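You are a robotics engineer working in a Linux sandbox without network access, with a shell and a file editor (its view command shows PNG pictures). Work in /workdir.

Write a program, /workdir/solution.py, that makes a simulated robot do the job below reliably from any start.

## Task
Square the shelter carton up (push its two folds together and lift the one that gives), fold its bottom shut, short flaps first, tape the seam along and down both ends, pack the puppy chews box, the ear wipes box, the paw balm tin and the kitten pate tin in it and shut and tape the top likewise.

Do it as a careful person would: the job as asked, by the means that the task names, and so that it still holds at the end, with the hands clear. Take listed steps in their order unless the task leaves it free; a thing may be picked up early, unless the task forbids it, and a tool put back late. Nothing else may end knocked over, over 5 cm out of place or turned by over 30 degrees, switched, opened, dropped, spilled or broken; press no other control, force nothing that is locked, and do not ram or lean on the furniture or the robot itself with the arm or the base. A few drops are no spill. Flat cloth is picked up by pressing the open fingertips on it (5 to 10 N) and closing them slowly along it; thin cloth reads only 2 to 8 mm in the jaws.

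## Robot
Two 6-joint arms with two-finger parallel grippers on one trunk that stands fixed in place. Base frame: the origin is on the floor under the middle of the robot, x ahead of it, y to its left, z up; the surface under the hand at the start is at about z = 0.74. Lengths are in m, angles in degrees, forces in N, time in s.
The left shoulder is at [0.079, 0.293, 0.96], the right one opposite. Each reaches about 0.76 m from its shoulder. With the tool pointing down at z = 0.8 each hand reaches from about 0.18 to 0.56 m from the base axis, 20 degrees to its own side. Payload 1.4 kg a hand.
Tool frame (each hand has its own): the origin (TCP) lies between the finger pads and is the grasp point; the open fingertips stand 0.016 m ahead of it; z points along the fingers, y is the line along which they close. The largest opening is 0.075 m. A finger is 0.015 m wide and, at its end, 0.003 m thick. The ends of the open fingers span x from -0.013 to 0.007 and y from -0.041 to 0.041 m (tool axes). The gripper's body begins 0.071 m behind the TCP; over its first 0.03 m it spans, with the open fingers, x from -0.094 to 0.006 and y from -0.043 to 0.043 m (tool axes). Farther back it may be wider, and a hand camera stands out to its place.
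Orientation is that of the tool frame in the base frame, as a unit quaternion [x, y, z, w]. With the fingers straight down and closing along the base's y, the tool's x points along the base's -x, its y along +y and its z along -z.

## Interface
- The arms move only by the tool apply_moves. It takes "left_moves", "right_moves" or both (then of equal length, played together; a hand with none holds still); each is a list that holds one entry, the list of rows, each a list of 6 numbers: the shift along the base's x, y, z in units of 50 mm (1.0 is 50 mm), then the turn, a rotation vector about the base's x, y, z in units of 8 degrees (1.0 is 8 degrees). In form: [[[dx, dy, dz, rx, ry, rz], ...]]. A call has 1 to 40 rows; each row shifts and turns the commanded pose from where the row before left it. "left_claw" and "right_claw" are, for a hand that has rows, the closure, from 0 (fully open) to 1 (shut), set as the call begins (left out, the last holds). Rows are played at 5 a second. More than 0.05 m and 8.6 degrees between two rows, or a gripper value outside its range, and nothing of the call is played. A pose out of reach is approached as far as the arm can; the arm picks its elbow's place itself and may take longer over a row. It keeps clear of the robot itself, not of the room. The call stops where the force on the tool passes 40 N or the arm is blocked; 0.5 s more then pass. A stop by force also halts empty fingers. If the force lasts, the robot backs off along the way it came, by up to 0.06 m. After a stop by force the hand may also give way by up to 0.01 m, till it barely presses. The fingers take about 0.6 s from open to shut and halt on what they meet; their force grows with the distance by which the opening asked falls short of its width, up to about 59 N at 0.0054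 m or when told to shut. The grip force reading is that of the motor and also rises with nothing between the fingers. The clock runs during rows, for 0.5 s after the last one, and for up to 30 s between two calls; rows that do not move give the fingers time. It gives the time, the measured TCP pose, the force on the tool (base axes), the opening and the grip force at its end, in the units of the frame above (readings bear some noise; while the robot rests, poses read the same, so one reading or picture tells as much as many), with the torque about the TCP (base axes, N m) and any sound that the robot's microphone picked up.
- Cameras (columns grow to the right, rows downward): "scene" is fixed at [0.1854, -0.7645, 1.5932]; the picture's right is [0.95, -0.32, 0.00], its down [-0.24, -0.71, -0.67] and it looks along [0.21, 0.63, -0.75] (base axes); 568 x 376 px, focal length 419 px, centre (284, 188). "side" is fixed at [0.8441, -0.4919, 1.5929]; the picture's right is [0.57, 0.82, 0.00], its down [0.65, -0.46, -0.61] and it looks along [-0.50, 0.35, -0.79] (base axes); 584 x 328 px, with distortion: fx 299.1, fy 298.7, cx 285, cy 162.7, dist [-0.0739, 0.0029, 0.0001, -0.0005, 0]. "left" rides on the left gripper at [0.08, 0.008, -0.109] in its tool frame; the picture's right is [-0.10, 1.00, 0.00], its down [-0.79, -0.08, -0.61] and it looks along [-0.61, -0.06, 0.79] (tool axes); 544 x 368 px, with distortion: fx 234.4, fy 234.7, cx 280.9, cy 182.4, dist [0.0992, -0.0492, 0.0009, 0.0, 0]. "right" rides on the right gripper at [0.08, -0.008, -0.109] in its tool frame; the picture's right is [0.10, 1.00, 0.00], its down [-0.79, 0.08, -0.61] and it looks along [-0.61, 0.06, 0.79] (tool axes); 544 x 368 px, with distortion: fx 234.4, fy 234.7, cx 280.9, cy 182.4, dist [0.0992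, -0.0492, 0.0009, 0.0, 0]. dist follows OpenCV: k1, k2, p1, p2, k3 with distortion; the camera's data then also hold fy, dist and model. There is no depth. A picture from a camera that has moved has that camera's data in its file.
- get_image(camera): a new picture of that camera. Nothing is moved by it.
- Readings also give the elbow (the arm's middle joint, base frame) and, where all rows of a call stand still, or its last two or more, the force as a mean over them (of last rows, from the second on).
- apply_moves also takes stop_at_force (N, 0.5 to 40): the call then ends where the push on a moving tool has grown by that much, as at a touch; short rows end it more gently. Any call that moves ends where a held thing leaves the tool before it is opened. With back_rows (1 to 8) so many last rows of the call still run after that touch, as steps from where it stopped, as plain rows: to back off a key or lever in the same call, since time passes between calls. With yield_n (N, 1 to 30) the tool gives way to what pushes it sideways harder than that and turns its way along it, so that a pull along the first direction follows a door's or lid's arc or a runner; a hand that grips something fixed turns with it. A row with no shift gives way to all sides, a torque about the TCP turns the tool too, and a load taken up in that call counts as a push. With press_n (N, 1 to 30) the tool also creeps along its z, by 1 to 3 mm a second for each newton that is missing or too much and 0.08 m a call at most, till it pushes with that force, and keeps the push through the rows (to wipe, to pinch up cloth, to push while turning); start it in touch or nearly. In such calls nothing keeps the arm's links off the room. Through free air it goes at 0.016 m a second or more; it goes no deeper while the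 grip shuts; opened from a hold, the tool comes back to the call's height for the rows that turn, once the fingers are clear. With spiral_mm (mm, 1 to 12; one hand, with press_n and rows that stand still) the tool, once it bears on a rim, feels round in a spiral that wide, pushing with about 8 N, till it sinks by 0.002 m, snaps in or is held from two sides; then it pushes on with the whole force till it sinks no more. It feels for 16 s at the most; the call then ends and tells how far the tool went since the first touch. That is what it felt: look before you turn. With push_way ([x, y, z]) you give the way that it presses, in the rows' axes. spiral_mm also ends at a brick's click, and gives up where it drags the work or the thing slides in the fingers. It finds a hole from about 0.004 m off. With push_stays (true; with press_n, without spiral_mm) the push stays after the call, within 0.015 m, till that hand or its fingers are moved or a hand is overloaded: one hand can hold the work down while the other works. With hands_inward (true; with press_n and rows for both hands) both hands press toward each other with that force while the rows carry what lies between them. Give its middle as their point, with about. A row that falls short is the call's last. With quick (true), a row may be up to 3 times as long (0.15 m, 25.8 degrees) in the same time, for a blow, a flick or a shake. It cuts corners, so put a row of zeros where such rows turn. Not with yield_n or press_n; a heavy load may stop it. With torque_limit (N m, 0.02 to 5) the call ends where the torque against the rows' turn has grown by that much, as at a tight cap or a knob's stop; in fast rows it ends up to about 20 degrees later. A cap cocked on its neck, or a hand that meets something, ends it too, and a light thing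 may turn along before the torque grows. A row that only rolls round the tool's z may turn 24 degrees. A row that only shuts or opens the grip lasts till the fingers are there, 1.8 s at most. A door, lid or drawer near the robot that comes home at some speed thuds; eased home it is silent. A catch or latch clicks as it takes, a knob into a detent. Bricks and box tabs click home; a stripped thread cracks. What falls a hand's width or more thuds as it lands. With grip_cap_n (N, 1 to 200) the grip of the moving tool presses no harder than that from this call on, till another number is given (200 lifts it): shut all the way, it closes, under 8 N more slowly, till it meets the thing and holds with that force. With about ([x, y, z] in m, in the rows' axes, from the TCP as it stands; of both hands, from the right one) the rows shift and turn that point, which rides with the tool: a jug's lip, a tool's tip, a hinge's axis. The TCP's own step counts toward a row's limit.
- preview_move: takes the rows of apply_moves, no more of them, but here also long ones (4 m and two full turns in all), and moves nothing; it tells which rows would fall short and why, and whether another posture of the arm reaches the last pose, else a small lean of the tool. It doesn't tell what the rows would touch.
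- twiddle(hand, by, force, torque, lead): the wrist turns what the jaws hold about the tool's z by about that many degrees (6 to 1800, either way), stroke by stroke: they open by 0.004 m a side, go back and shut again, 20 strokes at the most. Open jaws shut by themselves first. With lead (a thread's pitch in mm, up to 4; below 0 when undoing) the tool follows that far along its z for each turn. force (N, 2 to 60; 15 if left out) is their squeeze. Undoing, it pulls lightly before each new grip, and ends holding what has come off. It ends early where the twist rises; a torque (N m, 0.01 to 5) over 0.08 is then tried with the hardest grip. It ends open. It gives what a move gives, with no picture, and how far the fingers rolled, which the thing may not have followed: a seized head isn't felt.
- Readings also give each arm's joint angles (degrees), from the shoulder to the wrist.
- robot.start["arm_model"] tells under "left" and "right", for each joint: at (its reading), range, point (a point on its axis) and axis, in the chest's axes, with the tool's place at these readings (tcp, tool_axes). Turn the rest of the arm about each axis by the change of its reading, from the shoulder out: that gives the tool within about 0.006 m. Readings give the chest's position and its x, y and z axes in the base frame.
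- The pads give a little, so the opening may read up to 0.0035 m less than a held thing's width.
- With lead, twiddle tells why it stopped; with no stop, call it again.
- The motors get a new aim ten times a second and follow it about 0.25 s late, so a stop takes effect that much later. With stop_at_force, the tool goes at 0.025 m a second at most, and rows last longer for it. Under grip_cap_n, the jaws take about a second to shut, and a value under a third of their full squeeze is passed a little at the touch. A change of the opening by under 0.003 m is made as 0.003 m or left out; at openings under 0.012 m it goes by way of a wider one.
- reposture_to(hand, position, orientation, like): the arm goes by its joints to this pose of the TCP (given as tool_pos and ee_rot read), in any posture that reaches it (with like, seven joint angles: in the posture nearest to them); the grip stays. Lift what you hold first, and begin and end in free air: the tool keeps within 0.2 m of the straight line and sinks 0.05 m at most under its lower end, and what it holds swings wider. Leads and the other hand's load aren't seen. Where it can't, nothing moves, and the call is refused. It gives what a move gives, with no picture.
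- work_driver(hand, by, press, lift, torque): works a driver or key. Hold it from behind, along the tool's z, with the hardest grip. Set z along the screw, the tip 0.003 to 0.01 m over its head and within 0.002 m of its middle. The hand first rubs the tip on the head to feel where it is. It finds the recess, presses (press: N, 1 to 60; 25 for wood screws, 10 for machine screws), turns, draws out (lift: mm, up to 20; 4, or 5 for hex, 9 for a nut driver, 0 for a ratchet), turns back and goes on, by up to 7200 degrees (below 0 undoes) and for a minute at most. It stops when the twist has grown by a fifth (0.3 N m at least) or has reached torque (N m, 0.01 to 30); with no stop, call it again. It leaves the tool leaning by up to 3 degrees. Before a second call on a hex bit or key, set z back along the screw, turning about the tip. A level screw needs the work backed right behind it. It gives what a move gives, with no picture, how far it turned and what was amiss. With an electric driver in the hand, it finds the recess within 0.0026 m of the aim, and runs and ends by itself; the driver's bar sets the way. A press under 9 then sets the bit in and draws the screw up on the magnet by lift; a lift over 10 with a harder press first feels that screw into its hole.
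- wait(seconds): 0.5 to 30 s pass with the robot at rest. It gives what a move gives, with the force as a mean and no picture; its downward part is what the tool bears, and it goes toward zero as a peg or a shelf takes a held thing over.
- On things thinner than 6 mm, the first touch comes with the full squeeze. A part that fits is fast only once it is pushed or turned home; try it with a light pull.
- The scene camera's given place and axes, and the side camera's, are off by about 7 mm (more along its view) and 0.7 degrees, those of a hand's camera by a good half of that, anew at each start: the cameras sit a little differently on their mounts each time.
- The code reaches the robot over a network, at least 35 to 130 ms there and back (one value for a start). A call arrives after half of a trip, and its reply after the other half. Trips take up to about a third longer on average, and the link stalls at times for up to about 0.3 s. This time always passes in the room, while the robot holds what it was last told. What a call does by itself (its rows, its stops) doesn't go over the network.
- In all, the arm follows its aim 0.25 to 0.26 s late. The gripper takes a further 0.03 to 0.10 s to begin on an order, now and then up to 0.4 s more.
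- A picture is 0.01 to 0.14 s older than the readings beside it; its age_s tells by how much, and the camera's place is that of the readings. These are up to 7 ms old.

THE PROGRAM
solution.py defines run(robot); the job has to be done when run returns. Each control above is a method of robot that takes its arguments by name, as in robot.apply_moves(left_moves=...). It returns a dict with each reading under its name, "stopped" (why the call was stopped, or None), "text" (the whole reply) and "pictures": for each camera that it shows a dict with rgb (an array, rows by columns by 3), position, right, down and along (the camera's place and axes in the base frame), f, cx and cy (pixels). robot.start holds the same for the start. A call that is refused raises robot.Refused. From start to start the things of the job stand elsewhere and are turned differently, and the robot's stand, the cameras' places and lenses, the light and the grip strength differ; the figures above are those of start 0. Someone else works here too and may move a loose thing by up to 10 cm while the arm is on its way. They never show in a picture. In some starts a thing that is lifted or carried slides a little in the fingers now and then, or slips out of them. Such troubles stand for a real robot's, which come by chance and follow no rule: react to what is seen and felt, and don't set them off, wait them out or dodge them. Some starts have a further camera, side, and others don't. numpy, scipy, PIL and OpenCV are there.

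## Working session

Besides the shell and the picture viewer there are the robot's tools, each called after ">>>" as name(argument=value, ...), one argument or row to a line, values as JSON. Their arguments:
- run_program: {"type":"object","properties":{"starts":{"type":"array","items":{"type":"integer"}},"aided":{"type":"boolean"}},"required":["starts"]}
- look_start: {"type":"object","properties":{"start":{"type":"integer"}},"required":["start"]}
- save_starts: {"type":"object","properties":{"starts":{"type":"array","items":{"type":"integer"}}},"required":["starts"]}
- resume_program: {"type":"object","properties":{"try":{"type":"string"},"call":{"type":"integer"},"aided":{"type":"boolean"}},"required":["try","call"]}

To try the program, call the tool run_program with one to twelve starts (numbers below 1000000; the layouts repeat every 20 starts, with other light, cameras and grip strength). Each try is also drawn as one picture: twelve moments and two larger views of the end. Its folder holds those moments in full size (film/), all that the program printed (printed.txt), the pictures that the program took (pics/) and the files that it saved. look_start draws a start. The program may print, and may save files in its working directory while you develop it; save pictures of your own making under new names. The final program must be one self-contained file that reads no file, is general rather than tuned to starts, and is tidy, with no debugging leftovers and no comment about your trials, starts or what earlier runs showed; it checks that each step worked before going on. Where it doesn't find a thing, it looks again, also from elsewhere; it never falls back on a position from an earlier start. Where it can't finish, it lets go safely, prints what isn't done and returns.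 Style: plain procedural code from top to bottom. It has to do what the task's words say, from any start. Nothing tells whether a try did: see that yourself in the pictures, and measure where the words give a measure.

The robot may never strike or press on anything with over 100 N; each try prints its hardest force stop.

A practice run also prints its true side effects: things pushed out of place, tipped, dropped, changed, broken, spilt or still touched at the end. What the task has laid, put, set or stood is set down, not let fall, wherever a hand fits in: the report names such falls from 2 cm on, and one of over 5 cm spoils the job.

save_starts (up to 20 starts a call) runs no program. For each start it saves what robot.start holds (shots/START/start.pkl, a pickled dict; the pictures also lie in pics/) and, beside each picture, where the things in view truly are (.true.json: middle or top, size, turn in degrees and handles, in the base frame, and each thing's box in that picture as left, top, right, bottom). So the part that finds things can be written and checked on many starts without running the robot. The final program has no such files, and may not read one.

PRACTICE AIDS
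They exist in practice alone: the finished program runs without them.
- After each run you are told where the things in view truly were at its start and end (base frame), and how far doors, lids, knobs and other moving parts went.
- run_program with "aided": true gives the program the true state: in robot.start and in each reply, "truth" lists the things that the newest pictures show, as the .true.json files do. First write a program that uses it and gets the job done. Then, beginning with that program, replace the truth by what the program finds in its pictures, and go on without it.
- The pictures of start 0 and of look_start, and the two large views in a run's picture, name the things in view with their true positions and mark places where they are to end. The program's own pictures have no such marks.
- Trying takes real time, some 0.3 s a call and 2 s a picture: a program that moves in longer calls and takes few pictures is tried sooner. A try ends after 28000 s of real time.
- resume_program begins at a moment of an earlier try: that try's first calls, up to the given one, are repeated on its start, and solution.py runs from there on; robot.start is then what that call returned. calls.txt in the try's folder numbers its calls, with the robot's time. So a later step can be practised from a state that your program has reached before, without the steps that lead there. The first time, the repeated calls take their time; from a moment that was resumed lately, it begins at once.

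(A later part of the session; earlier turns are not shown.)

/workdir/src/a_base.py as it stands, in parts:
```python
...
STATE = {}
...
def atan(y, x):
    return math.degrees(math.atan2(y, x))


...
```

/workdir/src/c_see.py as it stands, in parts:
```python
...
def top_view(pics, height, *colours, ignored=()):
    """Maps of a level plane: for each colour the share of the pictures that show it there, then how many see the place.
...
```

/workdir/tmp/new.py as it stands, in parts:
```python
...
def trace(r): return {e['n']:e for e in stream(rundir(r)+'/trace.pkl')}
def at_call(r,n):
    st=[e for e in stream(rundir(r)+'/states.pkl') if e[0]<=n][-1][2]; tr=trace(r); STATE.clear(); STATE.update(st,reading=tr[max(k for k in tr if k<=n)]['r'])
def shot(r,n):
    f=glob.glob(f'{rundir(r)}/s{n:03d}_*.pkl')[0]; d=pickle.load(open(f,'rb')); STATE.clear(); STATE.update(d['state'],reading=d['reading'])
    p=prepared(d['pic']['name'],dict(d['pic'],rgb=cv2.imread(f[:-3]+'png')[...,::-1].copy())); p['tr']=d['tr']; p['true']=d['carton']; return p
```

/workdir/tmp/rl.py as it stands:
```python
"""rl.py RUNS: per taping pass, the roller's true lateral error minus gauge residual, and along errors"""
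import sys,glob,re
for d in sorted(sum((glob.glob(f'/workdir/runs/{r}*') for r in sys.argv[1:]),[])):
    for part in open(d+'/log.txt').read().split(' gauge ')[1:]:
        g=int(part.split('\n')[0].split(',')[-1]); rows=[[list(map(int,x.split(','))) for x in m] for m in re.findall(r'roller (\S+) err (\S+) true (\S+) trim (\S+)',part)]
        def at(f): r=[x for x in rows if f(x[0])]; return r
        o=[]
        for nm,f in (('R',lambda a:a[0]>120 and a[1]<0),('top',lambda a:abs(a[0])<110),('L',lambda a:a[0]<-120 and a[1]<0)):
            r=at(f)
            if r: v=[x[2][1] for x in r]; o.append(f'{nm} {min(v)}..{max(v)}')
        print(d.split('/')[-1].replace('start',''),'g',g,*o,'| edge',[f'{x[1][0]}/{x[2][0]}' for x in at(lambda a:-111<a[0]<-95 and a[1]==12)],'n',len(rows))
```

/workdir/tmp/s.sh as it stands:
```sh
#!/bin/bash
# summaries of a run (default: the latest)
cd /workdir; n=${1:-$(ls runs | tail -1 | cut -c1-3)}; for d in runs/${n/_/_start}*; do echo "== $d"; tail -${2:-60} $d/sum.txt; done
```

>>> run_program(
  starts=[20,22,23,24,25,27,61,57],
  aided=true,
)

```text
start 20: the program ran to its end; ended at 995 s after 461 calls; force stops 0; side effects: none; picture: runs/078_start20/film.png
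truly, at the start (base frame, m): puppy chews box middle [0.456, 0.196, 0.757], turned 136.0 degrees; shelter carton inside top [0.333, -0.112, 0.818], turned -113.0 degrees; ear wipes box middle [0.305, 0.231, 0.753], turned 132.0 degrees; paw balm tin middle [0.321, 0.087, 0.755], turned -167.0 degrees; kitten pate tin middle [0.426, 0.066, 0.757], turned 38.0 degrees; keeper cap middle [0.318, 0.517, 0.749], turned -98.0 degrees; treat tube middle [0.293, 0.377, 0.781], turned -88.0 degrees; treat tube middle [0.403, 0.371, 0.781], turned -85.0 degrees; spinner base middle [0.456, 0.62, 0.756], turned -91.0 degrees; shelter carton left bottom flap middle [0.31, -0.064, 0.748], turned to 0.0 degrees (shut 90.0, open 0.0); shelter carton front bottom flap middle [0.293, -0.095, 0.742], turned to 0.0 degrees (shut 90.0, open 0.0); shelter carton left wall middle [0.388, -0.098, 0.748], turned to 2.0 degrees (shut 90.0, open 0.0); shelter carton back bottom flap middle [0.234, -0.233, 0.751], turned to 0.0 degrees (shut 90.0, open 0.0); shelter carton back wall middle [0.315, -0.268, 0.751], turned to 178.0 degrees (shut 90.0, open 0.0); treat tube middle [0.513, 0.349, 0.781], turned -99.0 degrees; shelter carton left top flap middle [0.466, -0.131, 0.748], turned to 0.0 degrees (shut 90.0, open 0.0)
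truly, at the end (base frame, m): shelter carton middle [0.47, -0.136, 0.792], turned -52.0 degrees; puppy chews box middle [0.413, -0.114, 0.764], turned -145.0 degrees; shelter carton inside top [0.41, -0.183, 0.748], turned -52.0 degrees; ear wipes box middle [0.465, -0.187, 0.76], turned 39.0 degrees; paw balm tin middle [0.367, -0.167, 0.762], turned 164.0 degrees; kitten pate tin middle [0.414, -0.211, 0.763], turned -86.0 degrees; red tape gun middle [0.398, -0.506, 0.769], turned 7.0 degrees; shelter carton left top flap middle [0.365, -0.125, 0.839], turned to 90.0 degrees (shut 90.0, open 0.0); shelter carton left wall middle [0.342, -0.095, 0.792], turned to 89.3 degrees (shut 90.0, open 0.0); shelter carton back top flap middle [0.38, -0.208, 0.843], turned to 90.3 degrees (shut 90.0, open 0.0); shelter carton front top flap middle [0.44, -0.159, 0.843], turned to 90.3 degrees (shut 90.0, open 0.0); shelter carton left bottom flap middle [0.365, -0.125, 0.745], turned to 89.7 degrees (shut 90.0, open 0.0); shelter carton back wall middle [0.35, -0.231, 0.792], turned to 90.7 degrees (shut 90.0, open 0.0); shelter carton right top flap middle [0.455, -0.242, 0.839], turned to 90.3 degrees (shut 90.0, open 0.0); shelter carton back bottom flap middle [0.38, -0.208, 0.742], turned to 90.0 degrees (shut 90.0, open 0.0); shelter carton front bottom flap middle [0.44, -0.159, 0.742], turned to 90.0 degrees (shut 90.0, open 0.0)
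truly, parts that move: shelter carton left bottom flap turns from 90 (shut) to 0 (open) degrees: 0 at the start, 0 to 155.4 on the way, 89.7 at the end; shelter carton front bottom flap turns from 90 (shut) to 0 (open) degrees: 0 at the start, 0 to 90.4 on the way, 90 at the end; shelter carton left wall turns from 90 (shut) to 0 (open) degrees: 2 at the start, 2 to 135 on the way, 89.3 at the end; shelter carton back bottom flap turns from 90 (shut) to 0 (open) degrees: 0 at the start, 0 to 90.4 on the way, 90 at the end; shelter carton back wall turns from 90 (shut) to 0 (open) degrees: 178 at the start, 45 to 178 on the way, 90.7 at the end; shelter carton left top flap turns from 90 (shut) to 0 (open) degrees: 0 at the start, -2.6 to 138.6 on the way, 90 at the end; shelter carton right top flap turns from 90 (shut) to 0 (open) degrees: -0 at the start, -1.4 to 147.4 on the way, 90.3 at the end; shelter carton right wall turns from 90 (shut) to 0 (open) degrees: 2 at the start, 2 to 91 on the way, 89.3 at the end

start 22: the program ran to its end; ended at 1018 s after 468 calls; force stops 0; side effects: none; picture: runs/078_start22/film.png
truly, at the start (base frame, m): shelter carton middle [0.373, -0.189, 0.742], turned -109.0 degrees; puppy chews box middle [0.38, 0.032, 0.757], turned 7.0 degrees; shelter carton inside top [0.331, -0.174, 0.818], turned -109.0 degrees; ear wipes box middle [0.297, 0.158, 0.753], turned -58.0 degrees; paw balm tin middle [0.252, 0.057, 0.755], turned 100.0 degrees; kitten pate tin middle [0.497, 0.043, 0.757], turned 0.0 degrees; keeper cap middle [0.306, 0.428, 0.749], turned -99.0 degrees; shelter carton left wall middle [0.385, -0.156, 0.748], turned to 2.0 degrees (shut 90.0, open 0.0); spinner base middle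 [0.447, 0.528, 0.756], turned -92.0 degrees; shelter carton left bottom flap middle [0.305, -0.128, 0.748], turned to 0.0 degrees (shut 90.0, open 0.0); shelter carton front bottom flap middle [0.289, -0.159, 0.742], turned to 0.0 degrees (shut 90.0, open 0.0); shelter carton left top flap middle [0.465, -0.184, 0.748], turned to 0.0 degrees (shut 90.0, open 0.0); shelter carton back wall middle [0.323, -0.33, 0.751], turned to 178.0 degrees (shut 90.0, open 0.0); shelter carton front top flap middle [0.457, -0.219, 0.742], turned to 0.0 degrees (shut 90.0, open 0.0); shelter carton back bottom flap middle [0.239, -0.301, 0.751], turned to 0.0 degrees (shut 90.0, open 0.0); treat tube middle [0.387, 0.28, 0.781], turned -86.0 degrees
truly, at the end (base frame, m): shelter carton middle [0.443, -0.138, 0.792], turned -57.0 degrees; puppy chews box middle [0.378, -0.112, 0.764], turned 28.0 degrees; shelter carton inside top [0.379, -0.18, 0.748], turned -57.0 degrees; ear wipes box middle [0.434, -0.193, 0.76], turned -140.0 degrees; paw balm tin middle [0.326, -0.162, 0.762], turned 155.0 degrees; kitten pate tin middle [0.376, -0.22, 0.763], turned 53.0 degrees; red tape gun middle [0.334, -0.539, 0.769], turned -1.0 degrees; shelter carton left top flap middle [0.339, -0.119, 0.839], turned to 90.0 degrees (shut 90.0, open 0.0); shelter carton left wall middle [0.318, -0.088, 0.792], turned to 89.5 degrees (shut 90.0, open 0.0); shelter carton back top flap middle [0.348, -0.203, 0.843], turned to 90.3 degrees (shut 90.0, open 0.0); shelter carton front top flap middle [0.411, -0.159, 0.843], turned to 90.3 degrees (shut 90.0, open 0.0); shelter carton left bottom flap middle [0.339, -0.119, 0.745], turned to 89.7 degrees (shut 90.0, open 0.0); shelter carton back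 wall middle [0.316, -0.224, 0.792], turned to 90.5 degrees (shut 90.0, open 0.0); shelter carton right top flap middle [0.42, -0.242, 0.839], turned to 90.0 degrees (shut 90.0, open 0.0); shelter carton back bottom flap middle [0.348, -0.203, 0.742], turned to 90.0 degrees (shut 90.0, open 0.0); shelter carton front bottom flap middle [0.411, -0.159, 0.742], turned to 90.0 degrees (shut 90.0, open 0.0)
truly, parts that move: shelter carton left wall turns from 90 (shut) to 0 (open) degrees: 2 at the start, 2 to 135 on the way, 89.5 at the end; shelter carton left bottom flap turns from 90 (shut) to 0 (open) degrees: 0 at the start, 0 to 155 on the way, 89.7 at the end; shelter carton front bottom flap turns from 90 (shut) to 0 (open) degrees: 0 at the start, -1.5 to 90.4 on the way, 90 at the end; shelter carton left top flap turns from 90 (shut) to 0 (open) degrees: 0 at the start, -2.5 to 138.7 on the way, 90 at the end; shelter carton back wall turns from 90 (shut) to 0 (open) degrees: 178 at the start, 45 to 178 on the way, 90.5 at the end; shelter carton front top flap turns from 90 (shut) to 0 (open) degrees: 0 at the start, 0 to 90.3 on the way, 90.3 at the end; shelter carton back bottom flap turns from 90 (shut) to 0 (open) degrees: 0 at the start, -1.5 to 90.3 on the way, 90 at the end; shelter carton right wall turns from 90 (shut) to 0 (open) degrees: 2 at the start, 2 to 89.6 on the way, 89.5 at the end

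start 23: the program ran to its end; ended at 1058 s after 481 calls; force stops 0; side effects: none; picture: runs/078_start23/film.png
truly, at the start (base frame, m): shelter carton middle [0.4, -0.167, 0.742], turned -94.0 degrees; puppy chews box middle [0.404, 0.138, 0.757], turned -15.0 degrees; shelter carton inside top [0.356, -0.164, 0.818], turned -94.0 degrees; ear wipes box middle [0.523, -0.012, 0.753], turned -94.0 degrees; paw balm tin middle [0.52, 0.178, 0.755], turned -80.0 degrees; kitten pate tin middle [0.309, 0.133, 0.757], turned 27.0 degrees; shelter carton front bottom flap middle [0.312, -0.161, 0.742], turned to 0.0 degrees (shut 90.0, open 0.0); shelter carton left bottom flap middle [0.318, -0.126, 0.748], turned to 0.0 degrees (shut 90.0, open 0.0); shelter carton back bottom flap middle [0.302, -0.311, 0.751], turned to 0.0 degrees (shut 90.0, open 0.0); shelter carton left wall middle [0.402, -0.132, 0.748], turned to 2.0 degrees (shut 90.0, open 0.0); shelter carton back wall middle [0.391, -0.316, 0.751], turned to 178.0 degrees (shut 90.0, open 0.0); shelter carton right bottom flap middle [0.304, -0.346, 0.744], turned to -0.0 degrees (shut 90.0, open 0.0); shelter carton right wall middle [0.388, -0.352, 0.744], turned to 2.0 degrees (shut 90.0, open 0.0); treat tube middle [0.336, 0.308, 0.781], turned -91.0 degrees; shelter carton front top flap middle [0.489, -0.173, 0.742], turned to 0.0 degrees (shut 90.0, open 0.0); shelter carton left top flap middle [0.487, -0.137, 0.748], turned to 0.0 degrees (shut 90.0, open 0.0)
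truly, at the end (base frame, m): shelter carton middle [0.473, -0.143, 0.792], turned -53.0 degrees; puppy chews box middle [0.416, -0.126, 0.764], turned -149.0 degrees; shelter carton inside top [0.412, -0.19, 0.748], turned -53.0 degrees; ear wipes box middle [0.471, -0.188, 0.76], turned -138.0 degrees; paw balm tin middle [0.366, -0.173, 0.762], turned 176.0 degrees; kitten pate tin middle [0.414, -0.223, 0.763], turned -156.0 degrees; red tape gun middle [0.401, -0.576, 0.769], turned 2.0 degrees; shelter carton left top flap middle [0.367, -0.131, 0.839], turned to 90.0 degrees (shut 90.0, open 0.0); shelter carton back top flap middle [0.381, -0.213, 0.843], turned to 90.2 degrees (shut 90.0, open 0.0); shelter carton front top flap middle [0.443, -0.166, 0.843], turned to 90.3 degrees (shut 90.0, open 0.0); shelter carton left wall middle [0.344, -0.101, 0.792], turned to 89.8 degrees (shut 90.0, open 0.0); shelter carton back wall middle [0.351, -0.236, 0.792], turned to 90.2 degrees (shut 90.0, open 0.0); shelter carton right top flap middle [0.456, -0.249, 0.839], turned to 90.0 degrees (shut 90.0, open 0.0); shelter carton left bottom flap middle [0.367, -0.131, 0.745], turned to 89.7 degrees (shut 90.0, open 0.0); shelter carton back bottom flap middle [0.381, -0.213, 0.742], turned to 90.0 degrees (shut 90.0, open 0.0); shelter carton right wall middle [0.479, -0.279, 0.792], turned to 89.8 degrees (shut 90.0, open 0.0)
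truly, parts that move: shelter carton front bottom flap turns from 90 (shut) to 0 (open) degrees: 0 at the start, 0 to 90.4 on the way, 90 at the end; shelter carton left bottom flap turns from 90 (shut) to 0 (open) degrees: 0 at the start, 0 to 155.1 on the way, 89.7 at the end; shelter carton back bottom flap turns from 90 (shut) to 0 (open) degrees: 0 at the start, 0 to 90.3 on the way, 90 at the end; shelter carton left wall turns from 90 (shut) to 0 (open) degrees: 2 at the start, 2 to 135 on the way, 89.8 at the end; shelter carton back wall turns from 90 (shut) to 0 (open) degrees: 178 at the start, 45 to 178 on the way, 90.2 at the end; shelter carton right bottom flap turns from 90 (shut) to 0 (open) degrees: -0 at the start, -0 to 155.4 on the way, 89.7 at the end; shelter carton right wall turns from 90 (shut) to 0 (open) degrees: 2 at the start, 2 to 135 on the way, 89.8 at the end; shelter carton front top flap turns from 90 (shut) to 0 (open) degrees: 0 at the start, -0.1 to 90.3 on the way, 90.3 at the end

start 24: the program ran to its end; ended at 1073 s after 515 calls; force stops 0; side effects: none; picture: runs/078_start24/film.png
truly, at the start (base frame, m): shelter carton middle [0.431, -0.218, 0.742], turned -103.0 degrees; puppy chews box middle [0.358, -0.02, 0.757], turned -55.0 degrees; shelter carton inside top [0.388, -0.208, 0.818], turned -103.0 degrees; ear wipes box middle [0.491, 0.192, 0.753], turned 89.0 degrees; paw balm tin middle [0.407, 0.088, 0.755], turned -6.0 degrees; kitten pate tin middle [0.484, 0.015, 0.757], turned 65.0 degrees; shelter carton front bottom flap middle [0.345, -0.198, 0.742], turned to 0.0 degrees (shut 90.0, open 0.0); shelter carton left bottom flap middle [0.357, -0.165, 0.748], turned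 to 0.0 degrees (shut 90.0, open 0.0); shelter carton back bottom flap middle [0.311, -0.344, 0.751], turned to 0.0 degrees (shut 90.0, open 0.0); shelter carton left wall middle [0.44, -0.184, 0.748], turned to 2.0 degrees (shut 90.0, open 0.0); shelter carton back wall middle [0.397, -0.364, 0.751], turned to 178.0 degrees (shut 90.0, open 0.0); shelter carton right wall middle [0.389, -0.399, 0.744], turned to 2.0 degrees (shut 90.0, open 0.0); treat tube middle [0.391, 0.292, 0.781], turned -93.0 degrees; shelter carton left top flap middle [0.522, -0.204, 0.748], turned to 0.0 degrees (shut 90.0, open 0.0); shelter carton front top flap middle [0.518, -0.239, 0.742], turned to 0.0 degrees (shut 90.0, open 0.0); shelter carton back top flap middle [0.484, -0.385, 0.751], turned to 0.0 degrees (shut 90.0, open 0.0)
truly, at the end (base frame, m): shelter carton middle [0.476, -0.142, 0.792], turned -54.0 degrees; puppy chews box middle [0.413, -0.113, 0.764], turned 33.0 degrees; shelter carton inside top [0.414, -0.187, 0.748], turned -54.0 degrees; ear wipes box middle [0.465, -0.187, 0.76], turned -141.0 degrees; paw balm tin middle [0.37, -0.172, 0.762], turned 92.0 degrees; kitten pate tin middle [0.411, -0.213, 0.763], turned -167.0 degrees; red tape gun middle [0.41, -0.58, 0.769], turned -7.0 degrees; shelter carton left top flap middle [0.37, -0.127, 0.839], turned to 90.0 degrees (shut 90.0, open 0.0); shelter carton left wall middle [0.348, -0.097, 0.792], turned to 89.7 degrees (shut 90.0, open 0.0); shelter carton back top flap middle [0.383, -0.21, 0.843], turned to 90.3 degrees (shut 90.0, open 0.0); shelter carton front top flap middle [0.445, -0.164, 0.843], turned to 90.3 degrees (shut 90.0, open 0.0); shelter carton left bottom flap middle [0.37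, -0.127, 0.745], turned to 89.7 degrees (shut 90.0, open 0.0); shelter carton back wall middle [0.352, -0.233, 0.792], turned to 90.3 degrees (shut 90.0, open 0.0); shelter carton back bottom flap middle [0.383, -0.21, 0.742], turned to 90.0 degrees (shut 90.0, open 0.0); shelter carton front bottom flap middle [0.445, -0.164, 0.742], turned to 90.0 degrees (shut 90.0, open 0.0); shelter carton right wall middle [0.479, -0.278, 0.792], turned to 89.7 degrees (shut 90.0, open 0.0)
truly, parts that move: shelter carton front bottom flap turns from 90 (shut) to 0 (open) degrees: 0 at the start, -1.5 to 90.4 on the way, 90 at the end; shelter carton left bottom flap turns from 90 (shut) to 0 (open) degrees: 0 at the start, 0 to 155.7 on the way, 89.7 at the end; shelter carton back bottom flap turns from 90 (shut) to 0 (open) degrees: 0 at the start, -1.5 to 90.3 on the way, 90 at the end; shelter carton left wall turns from 90 (shut) to 0 (open) degrees: 2 at the start, 2 to 135 on the way, 89.7 at the end; shelter carton back wall turns from 90 (shut) to 0 (open) degrees: 178 at the start, 45 to 178 on the way, 90.3 at the end; shelter carton right wall turns from 90 (shut) to 0 (open) degrees: 2 at the start, 2 to 135 on the way, 89.7 at the end; shelter carton left top flap turns from 90 (shut) to 0 (open) degrees: 0 at the start, -3.2 to 138.6 on the way, 90 at the end; shelter carton front top flap turns from 90 (shut) to 0 (open) degrees: 0 at the start, -0.1 to 90.3 on the way, 90.3 at the end

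start 25: the program ran to its end; ended at 1030 s after 472 calls; force stops 0; side effects: none; picture: runs/078_start25/film.png
truly, at the start (base frame, m): shelter carton middle [0.391, -0.176, 0.742], turned -95.0 degrees; puppy chews box middle [0.329, 0.032, 0.757], turned 178.0 degrees; shelter carton inside top [0.347, -0.172, 0.818], turned -95.0 degrees; ear wipes box middle [0.45, 0.142, 0.753], turned -89.0 degrees; paw balm tin middle [0.562, 0.003, 0.755], turned 87.0 degrees; kitten pate tin middle [0.532, 0.102, 0.757], turned 172.0 degrees; shelter carton front bottom flap middle [0.303, -0.169, 0.742], turned to 0.0 degrees (shut 90.0, open 0.0); shelter carton left bottom flap middle [0.31, -0.134, 0.748], turned to 0.0 degrees (shut 90.0, open 0.0); shelter carton left wall middle [0.394, -0.141, 0.748], turned to 2.0 degrees (shut 90.0, open 0.0); shelter carton back bottom flap middle [0.29, -0.318, 0.751], turned to 0.0 degrees (shut 90.0, open 0.0); shelter carton back wall middle [0.378, -0.326, 0.751], turned to 178.0 degrees (shut 90.0, open 0.0); shelter carton right wall middle [0.375, -0.361, 0.744], turned to 2.0 degrees (shut 90.0, open 0.0); shelter carton front top flap middle [0.48, -0.184, 0.742], turned to 0.0 degrees (shut 90.0, open 0.0); shelter carton left top flap middle [0.479, -0.149, 0.748], turned to 0.0 degrees (shut 90.0, open 0.0); treat tube middle [0.337, 0.3, 0.781], turned -92.0 degrees; shelter carton back top flap middle [0.467, -0.333, 0.751], turned to 0.0 degrees (shut 90.0, open 0.0)
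truly, at the end (base frame, m): shelter carton middle [0.474, -0.135, 0.792], turned -52.0 degrees; puppy chews box middle [0.412, -0.107, 0.764], turned 37.0 degrees; shelter carton inside top [0.413, -0.182, 0.748], turned -52.0 degrees; ear wipes box middle [0.468, -0.176, 0.759], turned -137.0 degrees; paw balm tin middle [0.373, -0.173, 0.762], turned 124.0 degrees; kitten pate tin middle [0.412, -0.213, 0.763], turned 92.0 degrees; red tape gun middle [0.377, -0.579, 0.769], turned 1.0 degrees; shelter carton left top flap middle [0.368, -0.124, 0.839], turned to 90.0 degrees (shut 90.0, open 0.0); shelter carton left wall middle [0.344, -0.094, 0.792], turned to 89.7 degrees (shut 90.0, open 0.0); shelter carton back top flap middle [0.383, -0.206, 0.843], turned to 90.3 degrees (shut 90.0, open 0.0); shelter carton front top flap middle [0.444, -0.158, 0.843], turned to 90.3 degrees (shut 90.0, open 0.0); shelter carton left bottom flap middle [0.368, -0.124, 0.745], turned to 89.7 degrees (shut 90.0, open 0.0); shelter carton back wall middle [0.353, -0.23, 0.792], turned to 90.3 degrees (shut 90.0, open 0.0); shelter carton right top flap middle [0.459, -0.24, 0.839], turned to 90.0 degrees (shut 90.0, open 0.0); shelter carton back bottom flap middle [0.383, -0.206, 0.742], turned to 90.0 degrees (shut 90.0, open 0.0); leaflet middle [0.653, -0.501, 0.873], turned -95.0 degrees
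truly, parts that move: shelter carton front bottom flap turns from 90 (shut) to 0 (open) degrees: 0 at the start, 0 to 90.3 on the way, 90.1 at the end; shelter carton left bottom flap turns from 90 (shut) to 0 (open) degrees: 0 at the start, 0 to 155.3 on the way, 89.7 at the end; shelter carton left wall turns from 90 (shut) to 0 (open) degrees: 2 at the start, 2 to 135 on the way, 89.7 at the end; shelter carton back bottom flap turns from 90 (shut) to 0 (open) degrees: 0 at the start, 0 to 90.3 on the way, 90 at the end; shelter carton back wall turns from 90 (shut) to 0 (open) degrees: 178 at the start, 45 to 178 on the way, 90.3 at the end; shelter carton right wall turns from 90 (shut) to 0 (open) degrees: 2 at the start, 2 to 135 on the way, 89.7 at the end; shelter carton front top flap turns from 90 (shut) to 0 (open) degrees: 0 at the start, 0 to 90.3 on the way, 90.3 at the end; shelter carton left top flap turns from 90 (shut) to 0 (open) degrees: 0 at the start, -1.9 to 138.6 on the way, 90 at the end

start 27: the program ran to its end; ended at 1249 s after 592 calls; force stops 0; side effects: none; picture: runs/078_start27/film.png
truly, at the start (base frame, m): puppy chews box middle [0.479, 0.075, 0.757], turned -114.0 degrees; shelter carton inside top [0.472, -0.133, 0.818], turned -97.0 degrees; ear wipes box middle [0.486, 0.164, 0.753], turned -105.0 degrees; paw balm tin middle [0.602, 0.156, 0.755], turned -83.0 degrees; kitten pate tin middle [0.584, 0.04, 0.757], turned 65.0 degrees; shelter carton front bottom flap middle [0.428, -0.128, 0.742], turned to 0.0 degrees (shut 90.0, open 0.0); shelter carton left bottom flap middle [0.436, -0.094, 0.748], turned to 0.0 degrees (shut 90.0, open 0.0); shelter carton back bottom flap middle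 [0.411, -0.277, 0.751], turned to 0.0 degrees (shut 90.0, open 0.0); treat tube middle [0.49, 0.347, 0.781], turned -90.0 degrees; shelter carton right bottom flap middle [0.411, -0.312, 0.744], turned to -0.0 degrees (shut 90.0, open 0.0); shelter carton left wall middle [0.52, -0.103, 0.748], turned to 2.0 degrees (shut 90.0, open 0.0); shelter carton back wall middle [0.499, -0.287, 0.751], turned to 178.0 degrees (shut 90.0, open 0.0); shelter carton right wall middle [0.495, -0.322, 0.744], turned to 2.0 degrees (shut 90.0, open 0.0); treat tube middle [0.6, 0.337, 0.781], turned -87.0 degrees; shelter carton left top flap middle [0.605, -0.113, 0.748], turned to 0.0 degrees (shut 90.0, open 0.0); shelter carton front top flap middle [0.605, -0.148, 0.742], turned to 0.0 degrees (shut 90.0, open 0.0)
truly, at the end (base frame, m): puppy chews box middle [0.376, -0.147, 0.023], turned 50.0 degrees; ear wipes box middle [0.405, -0.241, 0.02], turned 97.0 degrees; paw balm tin middle [0.318, -0.187, 0.019], turned -124.0 degrees; kitten pate tin middle [0.337, -0.252, 0.035], turned -32.0 degrees; red tape gun middle [0.538, -0.601, 0.769], turned 30.0 degrees; leaflet middle [0.84, -0.44, 0.873], turned -93.0 degrees
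truly, parts that move: shelter carton front bottom flap turns from 90 (shut) to 0 (open) degrees: 0 at the start, -1.5 to 90.4 on the way, 90 at the end; shelter carton left bottom flap turns from 90 (shut) to 0 (open) degrees: 0 at the start, 0 to 156.5 on the way, 89.7 at the end; shelter carton back bottom flap turns from 90 (shut) to 0 (open) degrees: 0 at the start, -1.3 to 90.4 on the way, 90 at the end; shelter carton right bottom flap turns from 90 (shut) to 0 (open) degrees: -0 at the start, -0 to 155.9 on the way, 89.8 at the end; shelter carton left wall turns from 90 (shut) to 0 (open) degrees: 2 at the start, 2 to 135 on the way, 89.2 at the end; shelter carton back wall turns from 90 (shut) to 0 (open) degrees: 178 at the start, 45 to 178 on the way, 90.8 at the end; shelter carton right wall turns from 90 (shut) to 0 (open) degrees: 2 at the start, 2 to 135 on the way, 89.2 at the end; shelter carton left top flap turns from 90 (shut) to 0 (open) degrees: 0 at the start, -0.5 to 138.6 on the way, 89.9 at the end

start 61: the program ran to its end; ended at 1216 s after 547 calls; force stops 0; side effects: none; picture: runs/078_start61/film.png
truly, at the start (base frame, m): shelter carton middle [0.35, -0.124, 0.742], turned -125.0 degrees; puppy chews box middle [0.606, -0.095, 0.757], turned 137.0 degrees; shelter carton inside top [0.313, -0.099, 0.818], turned -125.0 degrees; ear wipes box middle [0.547, 0.02, 0.753], turned -105.0 degrees; paw balm tin middle [0.468, 0.097, 0.755], turned 69.0 degrees; kitten pate tin middle [0.505, -0.274, 0.757], turned 88.0 degrees; shelter carton back wall middle [0.264, -0.247, 0.751], turned to 178.0 degrees (shut 90.0, open 0.0); shelter carton back top flap middle [0.337, -0.298, 0.751], turned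 to 0.0 degrees (shut 90.0, open 0.0); shelter carton left bottom flap middle [0.3, -0.047, 0.748], turned to 0.0 degrees (shut 90.0, open 0.0); shelter carton front bottom flap middle [0.277, -0.073, 0.742], turned to 0.0 degrees (shut 90.0, open 0.0); shelter carton back bottom flap middle [0.191, -0.196, 0.751], turned to 0.0 degrees (shut 90.0, open 0.0); shelter carton front top flap middle [0.423, -0.175, 0.742], turned to 0.0 degrees (shut 90.0, open 0.0); shelter carton left wall middle [0.37, -0.095, 0.748], turned to 2.0 degrees (shut 90.0, open 0.0); shelter carton left top flap middle [0.44, -0.144, 0.748], turned to 0.0 degrees (shut 90.0, open 0.0); wiring chart middle [0.607, -0.393, 0.873], turned 50.0 degrees; treat tube middle [0.58, 0.176, 0.781], turned -127.0 degrees
truly, at the end (base frame, m): shelter carton middle [0.419, -0.111, 0.792], turned -57.0 degrees; puppy chews box middle [0.378, -0.106, 0.763], turned -145.0 degrees; shelter carton inside top [0.355, -0.153, 0.748], turned -57.0 degrees; ear wipes box middle [0.438, -0.186, 0.76], turned 33.0 degrees; paw balm tin middle [0.309, -0.134, 0.762], turned -51.0 degrees; red tape gun middle [0.133, -0.511, 0.769], turned -19.0 degrees; shelter carton left top flap middle [0.315, -0.091, 0.839], turned to 90.0 degrees (shut 90.0, open 0.0); shelter carton left wall middle [0.294, -0.059, 0.792], turned to 89.7 degrees (shut 90.0, open 0.0); shelter carton back top flap middle [0.323, -0.174, 0.843], turned to 90.3 degrees (shut 90.0, open 0.0); shelter carton front top flap middle [0.387, -0.132, 0.843], turned to 90.3 degrees (shut 90.0, open 0.0); shelter carton left bottom flap middle [0.315, -0.091, 0.745], turned to 89.7 degrees (shut 90.0, open 0.0); shelter carton back wall middle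 [0.29, -0.195, 0.792], turned to 90.3 degrees (shut 90.0, open 0.0); shelter carton right top flap middle [0.395, -0.215, 0.839], turned to 90.0 degrees (shut 90.0, open 0.0); shelter carton back bottom flap middle [0.323, -0.174, 0.742], turned to 90.0 degrees (shut 90.0, open 0.0); shelter carton front bottom flap middle [0.387, -0.132, 0.742], turned to 90.0 degrees (shut 90.0, open 0.0); leaflet middle [0.379, -0.662, 0.873], turned -130.0 degrees
truly, parts that move: shelter carton back wall turns from 90 (shut) to 0 (open) degrees: 178 at the start, 45 to 178 on the way, 90.3 at the end; shelter carton back top flap turns from 90 (shut) to 0 (open) degrees: 0 at the start, 0 to 90.4 on the way, 90.3 at the end; shelter carton left bottom flap turns from 90 (shut) to 0 (open) degrees: 0 at the start, 0 to 154 on the way, 89.7 at the end; shelter carton front bottom flap turns from 90 (shut) to 0 (open) degrees: 0 at the start, -1.5 to 90.4 on the way, 90 at the end; shelter carton back bottom flap turns from 90 (shut) to 0 (open) degrees: 0 at the start, -1.5 to 90.3 on the way, 90 at the end; shelter carton front top flap turns from 90 (shut) to 0 (open) degrees: 0 at the start, -0.3 to 90.3 on the way, 90.3 at the end; shelter carton left wall turns from 90 (shut) to 0 (open) degrees: 2 at the start, 2 to 135 on the way, 89.7 at the end; shelter carton left top flap turns from 90 (shut) to 0 (open) degrees: 0 at the start, -5.5 to 138.6 on the way, 90 at the end

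start 57: the program ran to its end; ended at 335 s after 175 calls; force stops 0; side effects: shelter gun on the floor; picture: runs/078_start57/film.png
truly, at the start (base frame, m): shelter carton middle [0.472, -0.051, 0.742], turned -85.0 degrees; puppy chews box middle [0.444, 0.123, 0.757], turned -167.0 degrees; shelter carton inside top [0.428, -0.055, 0.818], turned -85.0 degrees; ear wipes box middle [0.48, 0.302, 0.753], turned -33.0 degrees; paw balm tin middle [0.608, 0.119, 0.755], turned -97.0 degrees; kitten pate tin middle [0.347, 0.239, 0.757], turned -154.0 degrees; shelter carton left bottom flap middle [0.384, -0.023, 0.748], turned to 0.0 degrees (shut 90.0, open 0.0); shelter carton front bottom flap middle [0.384, -0.059, 0.742], turned to 0.0 degrees (shut 90.0, open 0.0); shelter carton back bottom flap middle [0.396, -0.208, 0.751], turned to 0.0 degrees (shut 90.0, open 0.0); shelter carton left wall middle [0.469, -0.016, 0.748], turned to 2.0 degrees (shut 90.0, open 0.0); treat tube middle [0.337, 0.409, 0.781], turned -82.0 degrees; shelter carton back wall middle [0.485, -0.2, 0.751], turned to 178.0 degrees (shut 90.0, open 0.0); shelter carton right wall middle [0.488, -0.236, 0.744], turned to 2.0 degrees (shut 90.0, open 0.0); treat tube middle [0.447, 0.414, 0.781], turned -79.0 degrees; shelter carton left top flap middle [0.554, -0.009, 0.748], turned to 0.0 degrees (shut 90.0, open 0.0); shelter carton front top flap middle [0.561, -0.043, 0.742], turned to 0.0 degrees (shut 90.0, open 0.0)
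truly, at the end (base frame, m): shelter carton middle [0.351, -0.235, 0.866], turned -52.0 degrees; puppy chews box middle [0.444, 0.123, 0.757], turned -167.0 degrees; ear wipes box middle [0.48, 0.302, 0.753], turned -33.0 degrees; paw balm tin middle [0.608, 0.119, 0.755], turned -97.0 degrees; kitten pate tin middle [0.347, 0.239, 0.757], turned -154.0 degrees; treat tube middle [0.337, 0.409, 0.781], turned -82.0 degrees; treat tube middle [0.447, 0.414, 0.781], turned -79.0 degrees; treat tube middle [0.559, 0.403, 0.781], turned -93.0 degrees; keeper cap middle [0.348, 0.551, 0.749], turned -92.0 degrees; shelter carton front bottom flap middle [0.373, -0.218, 0.943], turned to 46.6 degrees (shut 90.0, open 0.0); shelter carton right bottom flap middle [0.457, -0.246, 0.915], turned to 87.1 degrees (shut 90.0, open 0.0); leaflet middle [0.728, 0.376, 0.873], turned 95.0 degrees; shelter carton right wall middle [0.48, -0.277, 0.866], turned to 89.8 degrees (shut 90.0, open 0.0); shelter carton left wall middle [0.344, -0.099, 0.866], turned to 89.8 degrees (shut 90.0, open 0.0); spinner base middle [0.476, 0.667, 0.756], turned -85.0 degrees; shelter carton front top flap middle [0.351, -0.235, 0.778], turned to -0.3 degrees (shut 90.0, open 0.0)
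truly, parts that move: shelter carton left bottom flap turns from 90 (shut) to 0 (open) degrees: 0 at the start, 0 to 155.4 on the way, 87.6 at the end; shelter carton front bottom flap turns from 90 (shut) to 0 (open) degrees: 0 at the start, -0.2 to 90.3 on the way, 46.6 at the end; shelter carton back bottom flap turns from 90 (shut) to 0 (open) degrees: 0 at the start, -0.7 to 90.3 on the way, 47.6 at the end; shelter carton left wall turns from 90 (shut) to 0 (open) degrees: 2 at the start, 2 to 135 on the way, 89.8 at the end; shelter carton back wall turns from 90 (shut) to 0 (open) degrees: 178 at the start, 45 to 178 on the way, 90.2 at the end; shelter carton right wall turns from 90 (shut) to 0 (open) degrees: 2 at the start, 2 to 135 on the way, 89.8 at the end; shelter carton left top flap turns from 90 (shut) to 0 (open) degrees: 0 at the start, 0 to 0 on the way, 0 at the end; shelter carton front top flap turns from 90 (shut) to 0 (open) degrees: 0 at the start, -2.2 to 3.4 on the way, -0.3 at the end
```

```bash
cd /workdir; sh tmp/s.sh 078 | cut -c1-200; python3 tmp/rl.py 078 | cut -c1-70
```

```text
== runs/078_start20
[0@0]   37 calibrated 0.77 look 0.00 err -3,-4,0
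[1@43][2@53][3@53][4@63][5@101][6@123][7@134][8@146][9@166]   179 gauge -4,-3,-2,-4,-8 -> -1,0,-2,-3,-6
[10@224][11@246][12@268][13@292][14@316]   *329 pack carton moved -5,7,0 y-3
[15@331][16@346][17@359][18@371][19@391]   404 gauge -2,-2,-1,-4,-9 -> -1,2,-2,-4,-6
[20@451]END @461 t995
== runs/078_start22
[0@0]   37 calibrated 0.78 look 0.00 err -2,-1,0
[1@43][2@53][3@53][4@63][5@101][6@123][7@134][8@146][9@166]   179 gauge -1,-2,5,3,0 -> -4,3,3,3,2
[10@224][11@246][12@268]   273 spot chews 0.53 err -2,0 a-0
[13@292]   295 spot pate 0.88 err -10,2 a0
[14@316][15@331][16@355][17@368][18@380][19@400]   413 gauge 3,0,4,1,-5 -> -2,4,2,2,0
[20@458]END @468 t1018
== runs/078_start23
[0@0]   37 calibrated 0.77 look 0.00 err 0,3,0
[1@43][2@53][3@53][4@63][5@100][6@122][7@133][8@145][9@165]   178 gauge -1,1,2,2,1 -> -1,4,4,4,3
[10@223]   245 look 0.57 err 1,4,0 y-0 s-0 f-3,6,1,0 TRUE C 408,-175,819 y6 p180 r0 s89 b90,90,90,90 t1,1,0,0
[11@245][12@267][13@292][14@316][15@340][16@355][17@368][18@380]   383 DISPLACED 0.89
[19@407]   420 gauge 0,2,0,-1,-2 -> 0,6,3,3,3
[20@471]END @481 t1058
== runs/078_start24
[0@0]   37 calibrated 0.76 look 0.00 err -1,1,0
[1@43][2@53][3@53]   66 spot pate 0.54 err -3,1 a0
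[4@73][5@111][6@133][7@144][8@156][9@176]   189 gauge 2,0,7,4,0 -> -1,1,6,5,3
[10@237][11@259][12@281]   287 spot chews 0.40 err -3,4 a0
[13@295][14@320][15@335]   340 spot pate 0.57 err -3,1 a0
   354 pick pate right 470,-12,0 False
[16@367]   !372 push_short_flaps stopped: stopped in row 7 (right hand): the held thing left the tool; 
[17@380][18@427][19@447]   460 gauge 3,-1,6,4,0 -> -1,3,4,4,2
[20@505]END @515 t1073
== runs/078_start25
[0@0]   37 calibrated 0.76 look 0.00 err -2,0,0
[1@43][2@53][3@53][4@63][5@100][6@122][7@133][8@145][9@165]   178 gauge -6,-1,3,0,-3 -> -1,3,2,1,-1
[10@222][11@244][12@266][13@280][14@304]   *324 pack carton moved -6,6,0 y-3
[15@326]   339 DISPLACED 0.67
[16@359][17@372][18@384][19@404]   417 gauge -7,-1,2,-1,-5 -> -1,3,1,0,-1
[20@462]END @472 t1030
== runs/078_start27
[0@0]   37 calibrated 0.75 look 0.00 err -1,-4,0
[1@43][2@53][3@53]   65 spot pate 0.51 err 6,-2 a0
   !68 pick stopped: stopped in row 3 (left hand): the held thing left the tool; t
   68 SLIPPED kitten pate tin
   78 spot pate 0.61 err 12,-1 a0
[4@85][5@185][6@212][7@223][8@240][9@260]   273 gauge 0,-7,-3,-8,-16 -> 2,-10,5,5,5
[10@320][11@342][12@364]   377 DISPLACED 0.66
   386 DISPLACED 0.64
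   397 spot chews 0.43 err 0,-2 a1
[13@406][14@430]   *439 travel balm slid 6,9,2
[15@454]   *464 shift_good pate slid 6,10,1
[16@478][17@491][18@503][19@523]   536 gauge 3,-6,-7,-6,-6 -> 3,-8,5,6,7
   !563 lay_tape heard: snap, thud, thud, thud, thud
FAIL @592 Failed('the carton is not recognised') look_at_carton:1125<tape_seam:2001<attempt:2065
== runs/078_start57
[0@0]   37 calibrated 0.76 look 0.00 err -2,0,0
[1@43]   !52 release heard: thud
[2@53][3@53][4@53][5@92][6@114][7@125][8@137][9@157]   159 spot tape gun FAILED
   161 spot tape gun FAILED
   163 spot tape gun FAILED
   175 spot tape gun FAILED
FAIL @175 Failed('the tape gun is not found') search:1026<look_at:1044<take_gun:1358<lay_tape:1952<tape_seam:2000<attempt:2065
== runs/078_start61
[0@0]   37 calibrated 0.76 look 0.00 err -5,-3,0
[1@43][2@53][3@53]   66 spot pate 0.58 err -3,-3 a0
[4@73][5@109][6@151][7@162][8@174][9@194]   207 gauge -2,-3,5,4,3 -> -1,0,3,2,1
[10@254][11@296][12@318]   323 spot chews 0.53 err -1,-1 a0
   *338 pack carton moved 3,13,1 y-2
   *339 pack carton moved 7,2,-1 y3
[13@341]   350 pick balm left 340,0,0 False
   364 DISPLACED 0.74
[14@393][15@417][16@430][17@443][18@455][19@475]   488 gauge -2,-3,4,4,4 -> 1,2,2,0,-2
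[20@537]END @547 t1216
078_20 g -6 R 1..6 top -3..4 L -1..4 | edge ['2/3'] n 20
078_20 g -6 R -4..-1 top -6..3 L 0..4 | edge ['1/5'] n 22
078_22 g 2 R -1..4 top -4..1 L -2..1 | edge ['-2/-3'] n 20
078_22 g 0 R -5..3 top -3..3 L 1..6 | edge ['-1/1'] n 20
078_23 g 3 R -1..3 top -2..4 L 1..4 | edge ['1/4'] n 20
078_23 g 3 R -6..-2 top -10..5 L -1..3 | edge ['-3/3'] n 21
078_24 g 3 R 2..5 top -8..9 L -6..8 | edge ['5/0'] n 23
078_24 g 2 R -5..-3 top -6..2 L -2..3 | edge ['4/3'] n 20
078_25 g -1 R 5..6 top 1..5 L 7..7 | edge ['-1/1'] n 19
078_25 g -1 R -1..5 top -3..0 L 1..3 | edge ['-1/4'] n 20
078_27 g 5 R -14..-10 top -15..-4 L -10..4 | edge ['6/5'] n 22
078_27 g 7 R -10..-4 top -25..-1 L -28..1 | edge ['-42/111'] n 28
078_61 g 1 R -3..3 top -7..3 L -4..3 | edge ['5/5'] n 21
078_61 g -2 R 0..3 top -8..4 L -4..-2 | edge ['0/3'] n 23
```

```bash
cd /workdir && sed -n '/^## 1 lay/,/^## 3/p' runs/078_start57/log.txt | cut -c1-150; cat > tmp/t1.py <<'E'
exec(open('tmp/lab.py').read())
tr=trace('078_57')
for n in range(44,54):
    if n in tr:
        for t in tr[n]['r'].get('truth') or []:
            if 'gun' in t['name']: print(n,t['centre'],t['yaw'])
at_call('078_57',53); print(STATE['gun home'][0],STATE['gun park'][0],atan(*STATE['gun park'][1][1::-1,0]),STATE['edge'],STATE['inward'])
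f=glob.glob('runs/078_start57/s04[4-6]_*.png'); print(f)
n=int(f[0].split('/')[-1][1:4]); pic=shot('078_57',n); t=top_view([pic],0.0,'table')[0]
sc=sorted(glob.glob('runs/078_start57/s03*_scene.png'))[-1]
a=cv2.imread(f[0]); b=cv2.imread(sc)[:368]; c=cv2.cvtColor((255*t[::-1,::-1]).astype(np.uint8),cv2.COLOR_GRAY2BGR); c=cv2.resize(c,(c.shape[1]*368//c.shape[0],368))
cv2.imwrite('tmp/m.png',np.hstack([a,b,c[:,c.shape[1]//2:]]))
E
python3 tmp/t1.py
```

```text
## 1 lay the tape gun ready @43 t90
44 travel |r 483,-468,939 F-3,1,-1 w75 | C 478,-126,746 y5 p-0 r-0 s2 b0,0,0,0 t0,0,0,0
## spot gun 0.77 err 2,0 a1
46 travel |r 490,-475,833 F1,-1,0 w64 | C 478,-126,746 y5 p-0 r0 s2 b0,0,0,0 t0,0,0,0
47 take_gun |r 490,-476,756 F0,0,-1 | C 478,-126,746 y5 p0 r0 s2 b0,0,0,0 t0,0,0,0
48 take_gun |r 489,-476,755 F-1,0,-1 w22
49 take_gun |r 489,-475,766 F0,0,-4
50 lay_gun |r 483,-619,770 F-2,2,-4 | C 479,-126,746 y5 p0 r-0 s2 b0,0,0,0 t0,0,0,0
51 lay_gun |r 482,-617,756 F-3,1,0
52 release |r 483,-617,756 F-1,1,2 w62 | C 478,-126,746 y5 p-0 r-0 s2 b0,0,0,0 t0,0,0,0
##    !52 release heard: thud
53 lay_gun |r 485,-617,832 F-2,2,-1
## 2 choose a place to work @53 t111
## 3 make room @53 t111
44 [0.53, -0.45, 0.769] 10.0
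46 [0.53, -0.45, 0.769] 10.0
47 [0.53, -0.45, 0.769] 10.0
48 [0.531, -0.451, 0.769] 10.0
49 [0.53, -0.451, 0.779] 11.0
50 [0.516, -0.585, 0.782] 25.0
51 [0.515, -0.583, 0.769] 25.0
[ 0.5318 -0.4502  0.769 ] [ 0.5172 -0.5798  0.769 ] 25.54637486413317 [ 0.2917 -0.1414  0.74  ] [0.9962 0.0872 0.    ]
['runs/078_start57/s045_right.png']Traceback (most recent call last):
  File "/workdir/tmp/t1.py", line 9, in <module>
    n=int(f[0].split('/')[-1][1:4]); pic=shot('078_57',n); t=top_view([pic],0.0,'table')[0]
                                                             ~~~~~~~~^^^^^^^^^^^^^^^^^^^
  File "<string>", line 135, in top_view
IndexError: arrays used as indices must be of integer (or boolean) type
```

```bash
cd /workdir && sed -n 1,150p src/c_see.py
```

```text
# ---------------------------------------------------------------- pictures

CELL = 0.005
GRID = np.stack(np.meshgrid(np.arange(0.0, 0.8, CELL), np.arange(-0.8, 0.6, CELL), indexing='ij'), -1)


def prepared(name, raw):
    """A picture with its colour channels, its camera's true pose and the arms' places at that moment."""
    pic = dict(raw, name=name)
    logs = np.log(cv2.GaussianBlur(raw['rgb'].astype(np.float32), (0, 0), 0.6) + 3)
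    warm, pic['light'] = logs[..., 0] - logs[..., 2], logs.mean(2)
    counts, edges = np.histogram(warm[pic['light'] > 4.2], np.arange(-0.2, 0.34, 0.01))
    pic['warm'] = warm - np.float32(edges[np.convolve(counts, np.ones(5), 'same').argmax()] + 0.005)
    pic['green'] = logs[..., 1] - (logs[..., 0] + logs[..., 2]) / 2
    pic['told'] = np.array(raw['position']), np.column_stack([raw['right'], raw['down'], raw['along']])
    pic['joints'] = {hand: joints_for(hand, *read_pose(hand, STATE['reading'])) for hand in SIDE}
    pic['widths'] = {hand: opening(hand) for hand in SIDE}
    pic['held'] = dict(STATE['held'])
    return located(pic)


def located(pic):
    """The picture with the camera and the arms where the present calibration puts them."""
    name, (place, axes) = pic['name'], pic['told']
    tools = {hand: true_pose(hand, pic['joints'][hand]) for hand in SIDE}
    if name in SIDE:
        p, R = chain(name, pic['joints'][name])[:2]
        place, axes = tools[name][0] + tools[name][1] @ R.T @ (place - p), tools[name][1] @ R.T @ axes
    balls = [part for hand in SIDE
             for part in (arm_balls(hand, *tools[hand], pic['widths'][hand]), placed(pic['held'][hand], *tools[hand]))]
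    return dict(pic, eye=nudged(place, axes, STATE['mounts'][name]), balls=np.vstack(balls))


def photograph(*names):
    return [prepared(name, STATE['robot'].get_image(camera=name)['pictures'][name]) for name in names]


def fixed_cameras():
    return [name for name in STATE['mounts'] if name not in SIDE]


def project(pic, points):
    """The pixels at which points show."""
    d = (points - pic['eye'][0]) @ pic['eye'][1]
    depth = np.maximum(d[..., 2], 1e-3)
    x, y = d[..., 0] / depth, d[..., 1] / depth
    k1, k2, p1, p2, k3 = pic.get('dist', np.zeros(5))
    r2 = np.minimum(x * x + y * y, 2.4)
    gain = 1 + k1 * r2 + k2 * r2 ** 2 + k3 * r2 ** 3 + 2 * (p1 * np.clip(y, -2, 2) + p2 * np.clip(x, -2, 2))
    return np.stack([pic['cx'] + pic['f'] * (x * gain + p2 * r2), pic['cy'] + pic.get('fy', pic['f']) * (y * gain + p1 * r2)], -1)


def rays(pic, pixels):
    """The directions of the lines of sight through pixels."""
    lens = np.array([[pic['f'], 0, pic['cx']], [0, pic.get('fy', pic['f']), pic['cy']], [0, 0, 1]])
    flat = cv2.undistortPointsIter(np.asarray(pixels, float).reshape(-1, 1, 2), lens,
                                   np.asarray(pic.get('dist', np.zeros(5)), float), None, None, (3, 30, 1e-7))[:, 0]
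    return unit(np.column_stack([flat, np.ones(len(flat))])) @ pic['eye'][1].T


def in_view(pic, points):
    pixels = project(pic, points)
    within = (pixels >= 2).all(-1) & (pixels < np.array(pic['rgb'].shape[1::-1]) - 3).all(-1)
    return within & ((points - pic['eye'][0]) @ pic['eye'][1][:, 2] > 0.04)


def box_hits(origin, directions, shape):
    """How far along each ray the nearest of the boxes is met; infinite where none is."""
    o = np.einsum('bkj,bj->bk', shape[1], origin - shape[0])
    d = np.einsum('bkj,nj->nbk', shape[1], directions) + 1e-12
    low, high = (-shape[2] - o) / d, (shape[2] - o) / d
    near, far = np.minimum(low, high).max(2), np.maximum(low, high).min(2)
    return np.where((near < far) & (near > 0), near, np.inf).min(1)


def robot_before(pic, directions, lengths):
    """Which lines of sight meet the robot within these lengths."""
    offsets, radii = pic['balls'][:, :3] - pic['eye'][0], pic['balls'][:, 3]
    apart = np.linalg.norm(offsets, axis=1) > radii + 0.03
    offsets, radii = offsets[apart], radii[apart] + 0.006
    along = directions @ offsets.T
    meets = ((offsets ** 2).sum(1) - along ** 2 < radii ** 2) & (along > 0) & (along < lengths[:, None])
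    return meets.any(1) | (box_hits(pic['eye'][0], directions, boxes(*TRUNK)) < lengths)


def visible(pic, points):
    """Which points lie in the picture and are not hidden by the robot."""
    seen = in_view(pic, points)
    sight = points[seen] - pic['eye'][0]
    seen[seen] = ~robot_before(pic, unit(sight), np.linalg.norm(sight, axis=1))
    return seen


def sample(image, pixels):
    pixels = np.asarray(pixels, np.float32).reshape(len(pixels), -1, 2)
    return cv2.remap(image, pixels[..., 0], pixels[..., 1], cv2.INTER_LINEAR, borderMode=cv2.BORDER_REPLICATE)


def colour_mask(pic, colour, pale=False):
    """Where a picture shows a colour; with pale, also where gloss or shade has washed it out."""
    warm, green = pic['warm'], pic['green']
    if colour == 'card':
        return (np.abs(warm - 0.53) < 0.1) & (green > 0.02) & (green < 0.14)
    if colour == 'table':
        return (np.abs(warm) < 0.13) & (green > 0.025) & (green < 0.14) & (pic['light'] > 3.9)
    if colour == 'any':
        return (np.abs(warm) > 0.25) | (np.abs(green - 0.05) > 0.15)
    if colour == 'red':
        return (warm > 0.6) & (green < -0.22 * warm)
    if colour == 'amber':
        return (warm > 0.7) & (green > 0)
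    if colour == 'orange':
        glaring = (pic['rgb'][..., 0] > 244) & (warm > (0.3 if pale else 0.42)) & (np.abs(green) < 0.32 * warm)
        return glaring | (warm > (0.3 if pale else 0.68)) & (green > -0.12 * warm) & (green < 0.12 * warm - 0.025 * pale)
    if colour == 'purple':
        return (green < (-0.09 if pale else -0.18)) & (warm < 0.3 * green + 0.15 * pale) & (warm > 1.6 * green - 0.1 * pale)
    if colour == 'green':
        return (green > 0.24) & (warm < 0.3 * green) & (warm > -0.8 * green)
    return (warm < (-0.25 if pale else -0.4)) & (np.abs(green) < -0.2 * warm)


def top_view(pics, height, *colours, ignored=()):
    """Maps of a level plane: for each colour the share of the pictures that show it there, then how many see the place.

    Lines of sight that meet one of the ignored boxes do not count."""
    points = np.column_stack([GRID.reshape(-1, 2), np.full(GRID[..., 0].size, TABLE + height)])
    seen, votes = np.zeros(len(points), np.float32), np.zeros((len(colours), len(points)), np.float32)
    for pic in pics:
        shown = visible(pic, points)
        if ignored:
            shown[shown] = np.isinf(box_hits(pic['eye'][0], points[shown] - pic['eye'][0], boxes(*ignored)))
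        seen += shown
        columns, rows = project(pic, points[shown]).round().astype(int).T
        for vote, colour in zip(votes, colours):
            vote[shown] += colour_mask(pic, colour)[rows, columns]
    return [plan.reshape(GRID.shape[:2]) for plan in (*(votes / np.maximum(seen, 1)), seen)]


def disc(radius):
    return cv2.getStructuringElement(cv2.MORPH_ELLIPSE, (2 * round(radius / CELL) + 1,) * 2)


def viewing(eye, target, up):
    """The tool pose at which the hand's camera stands at eye and sees target clear of the fingers."""
    R = frame(target - eye, up) @ turn(20 * Y)
    return eye - R @ [0.08, 0, -0.109], R
```

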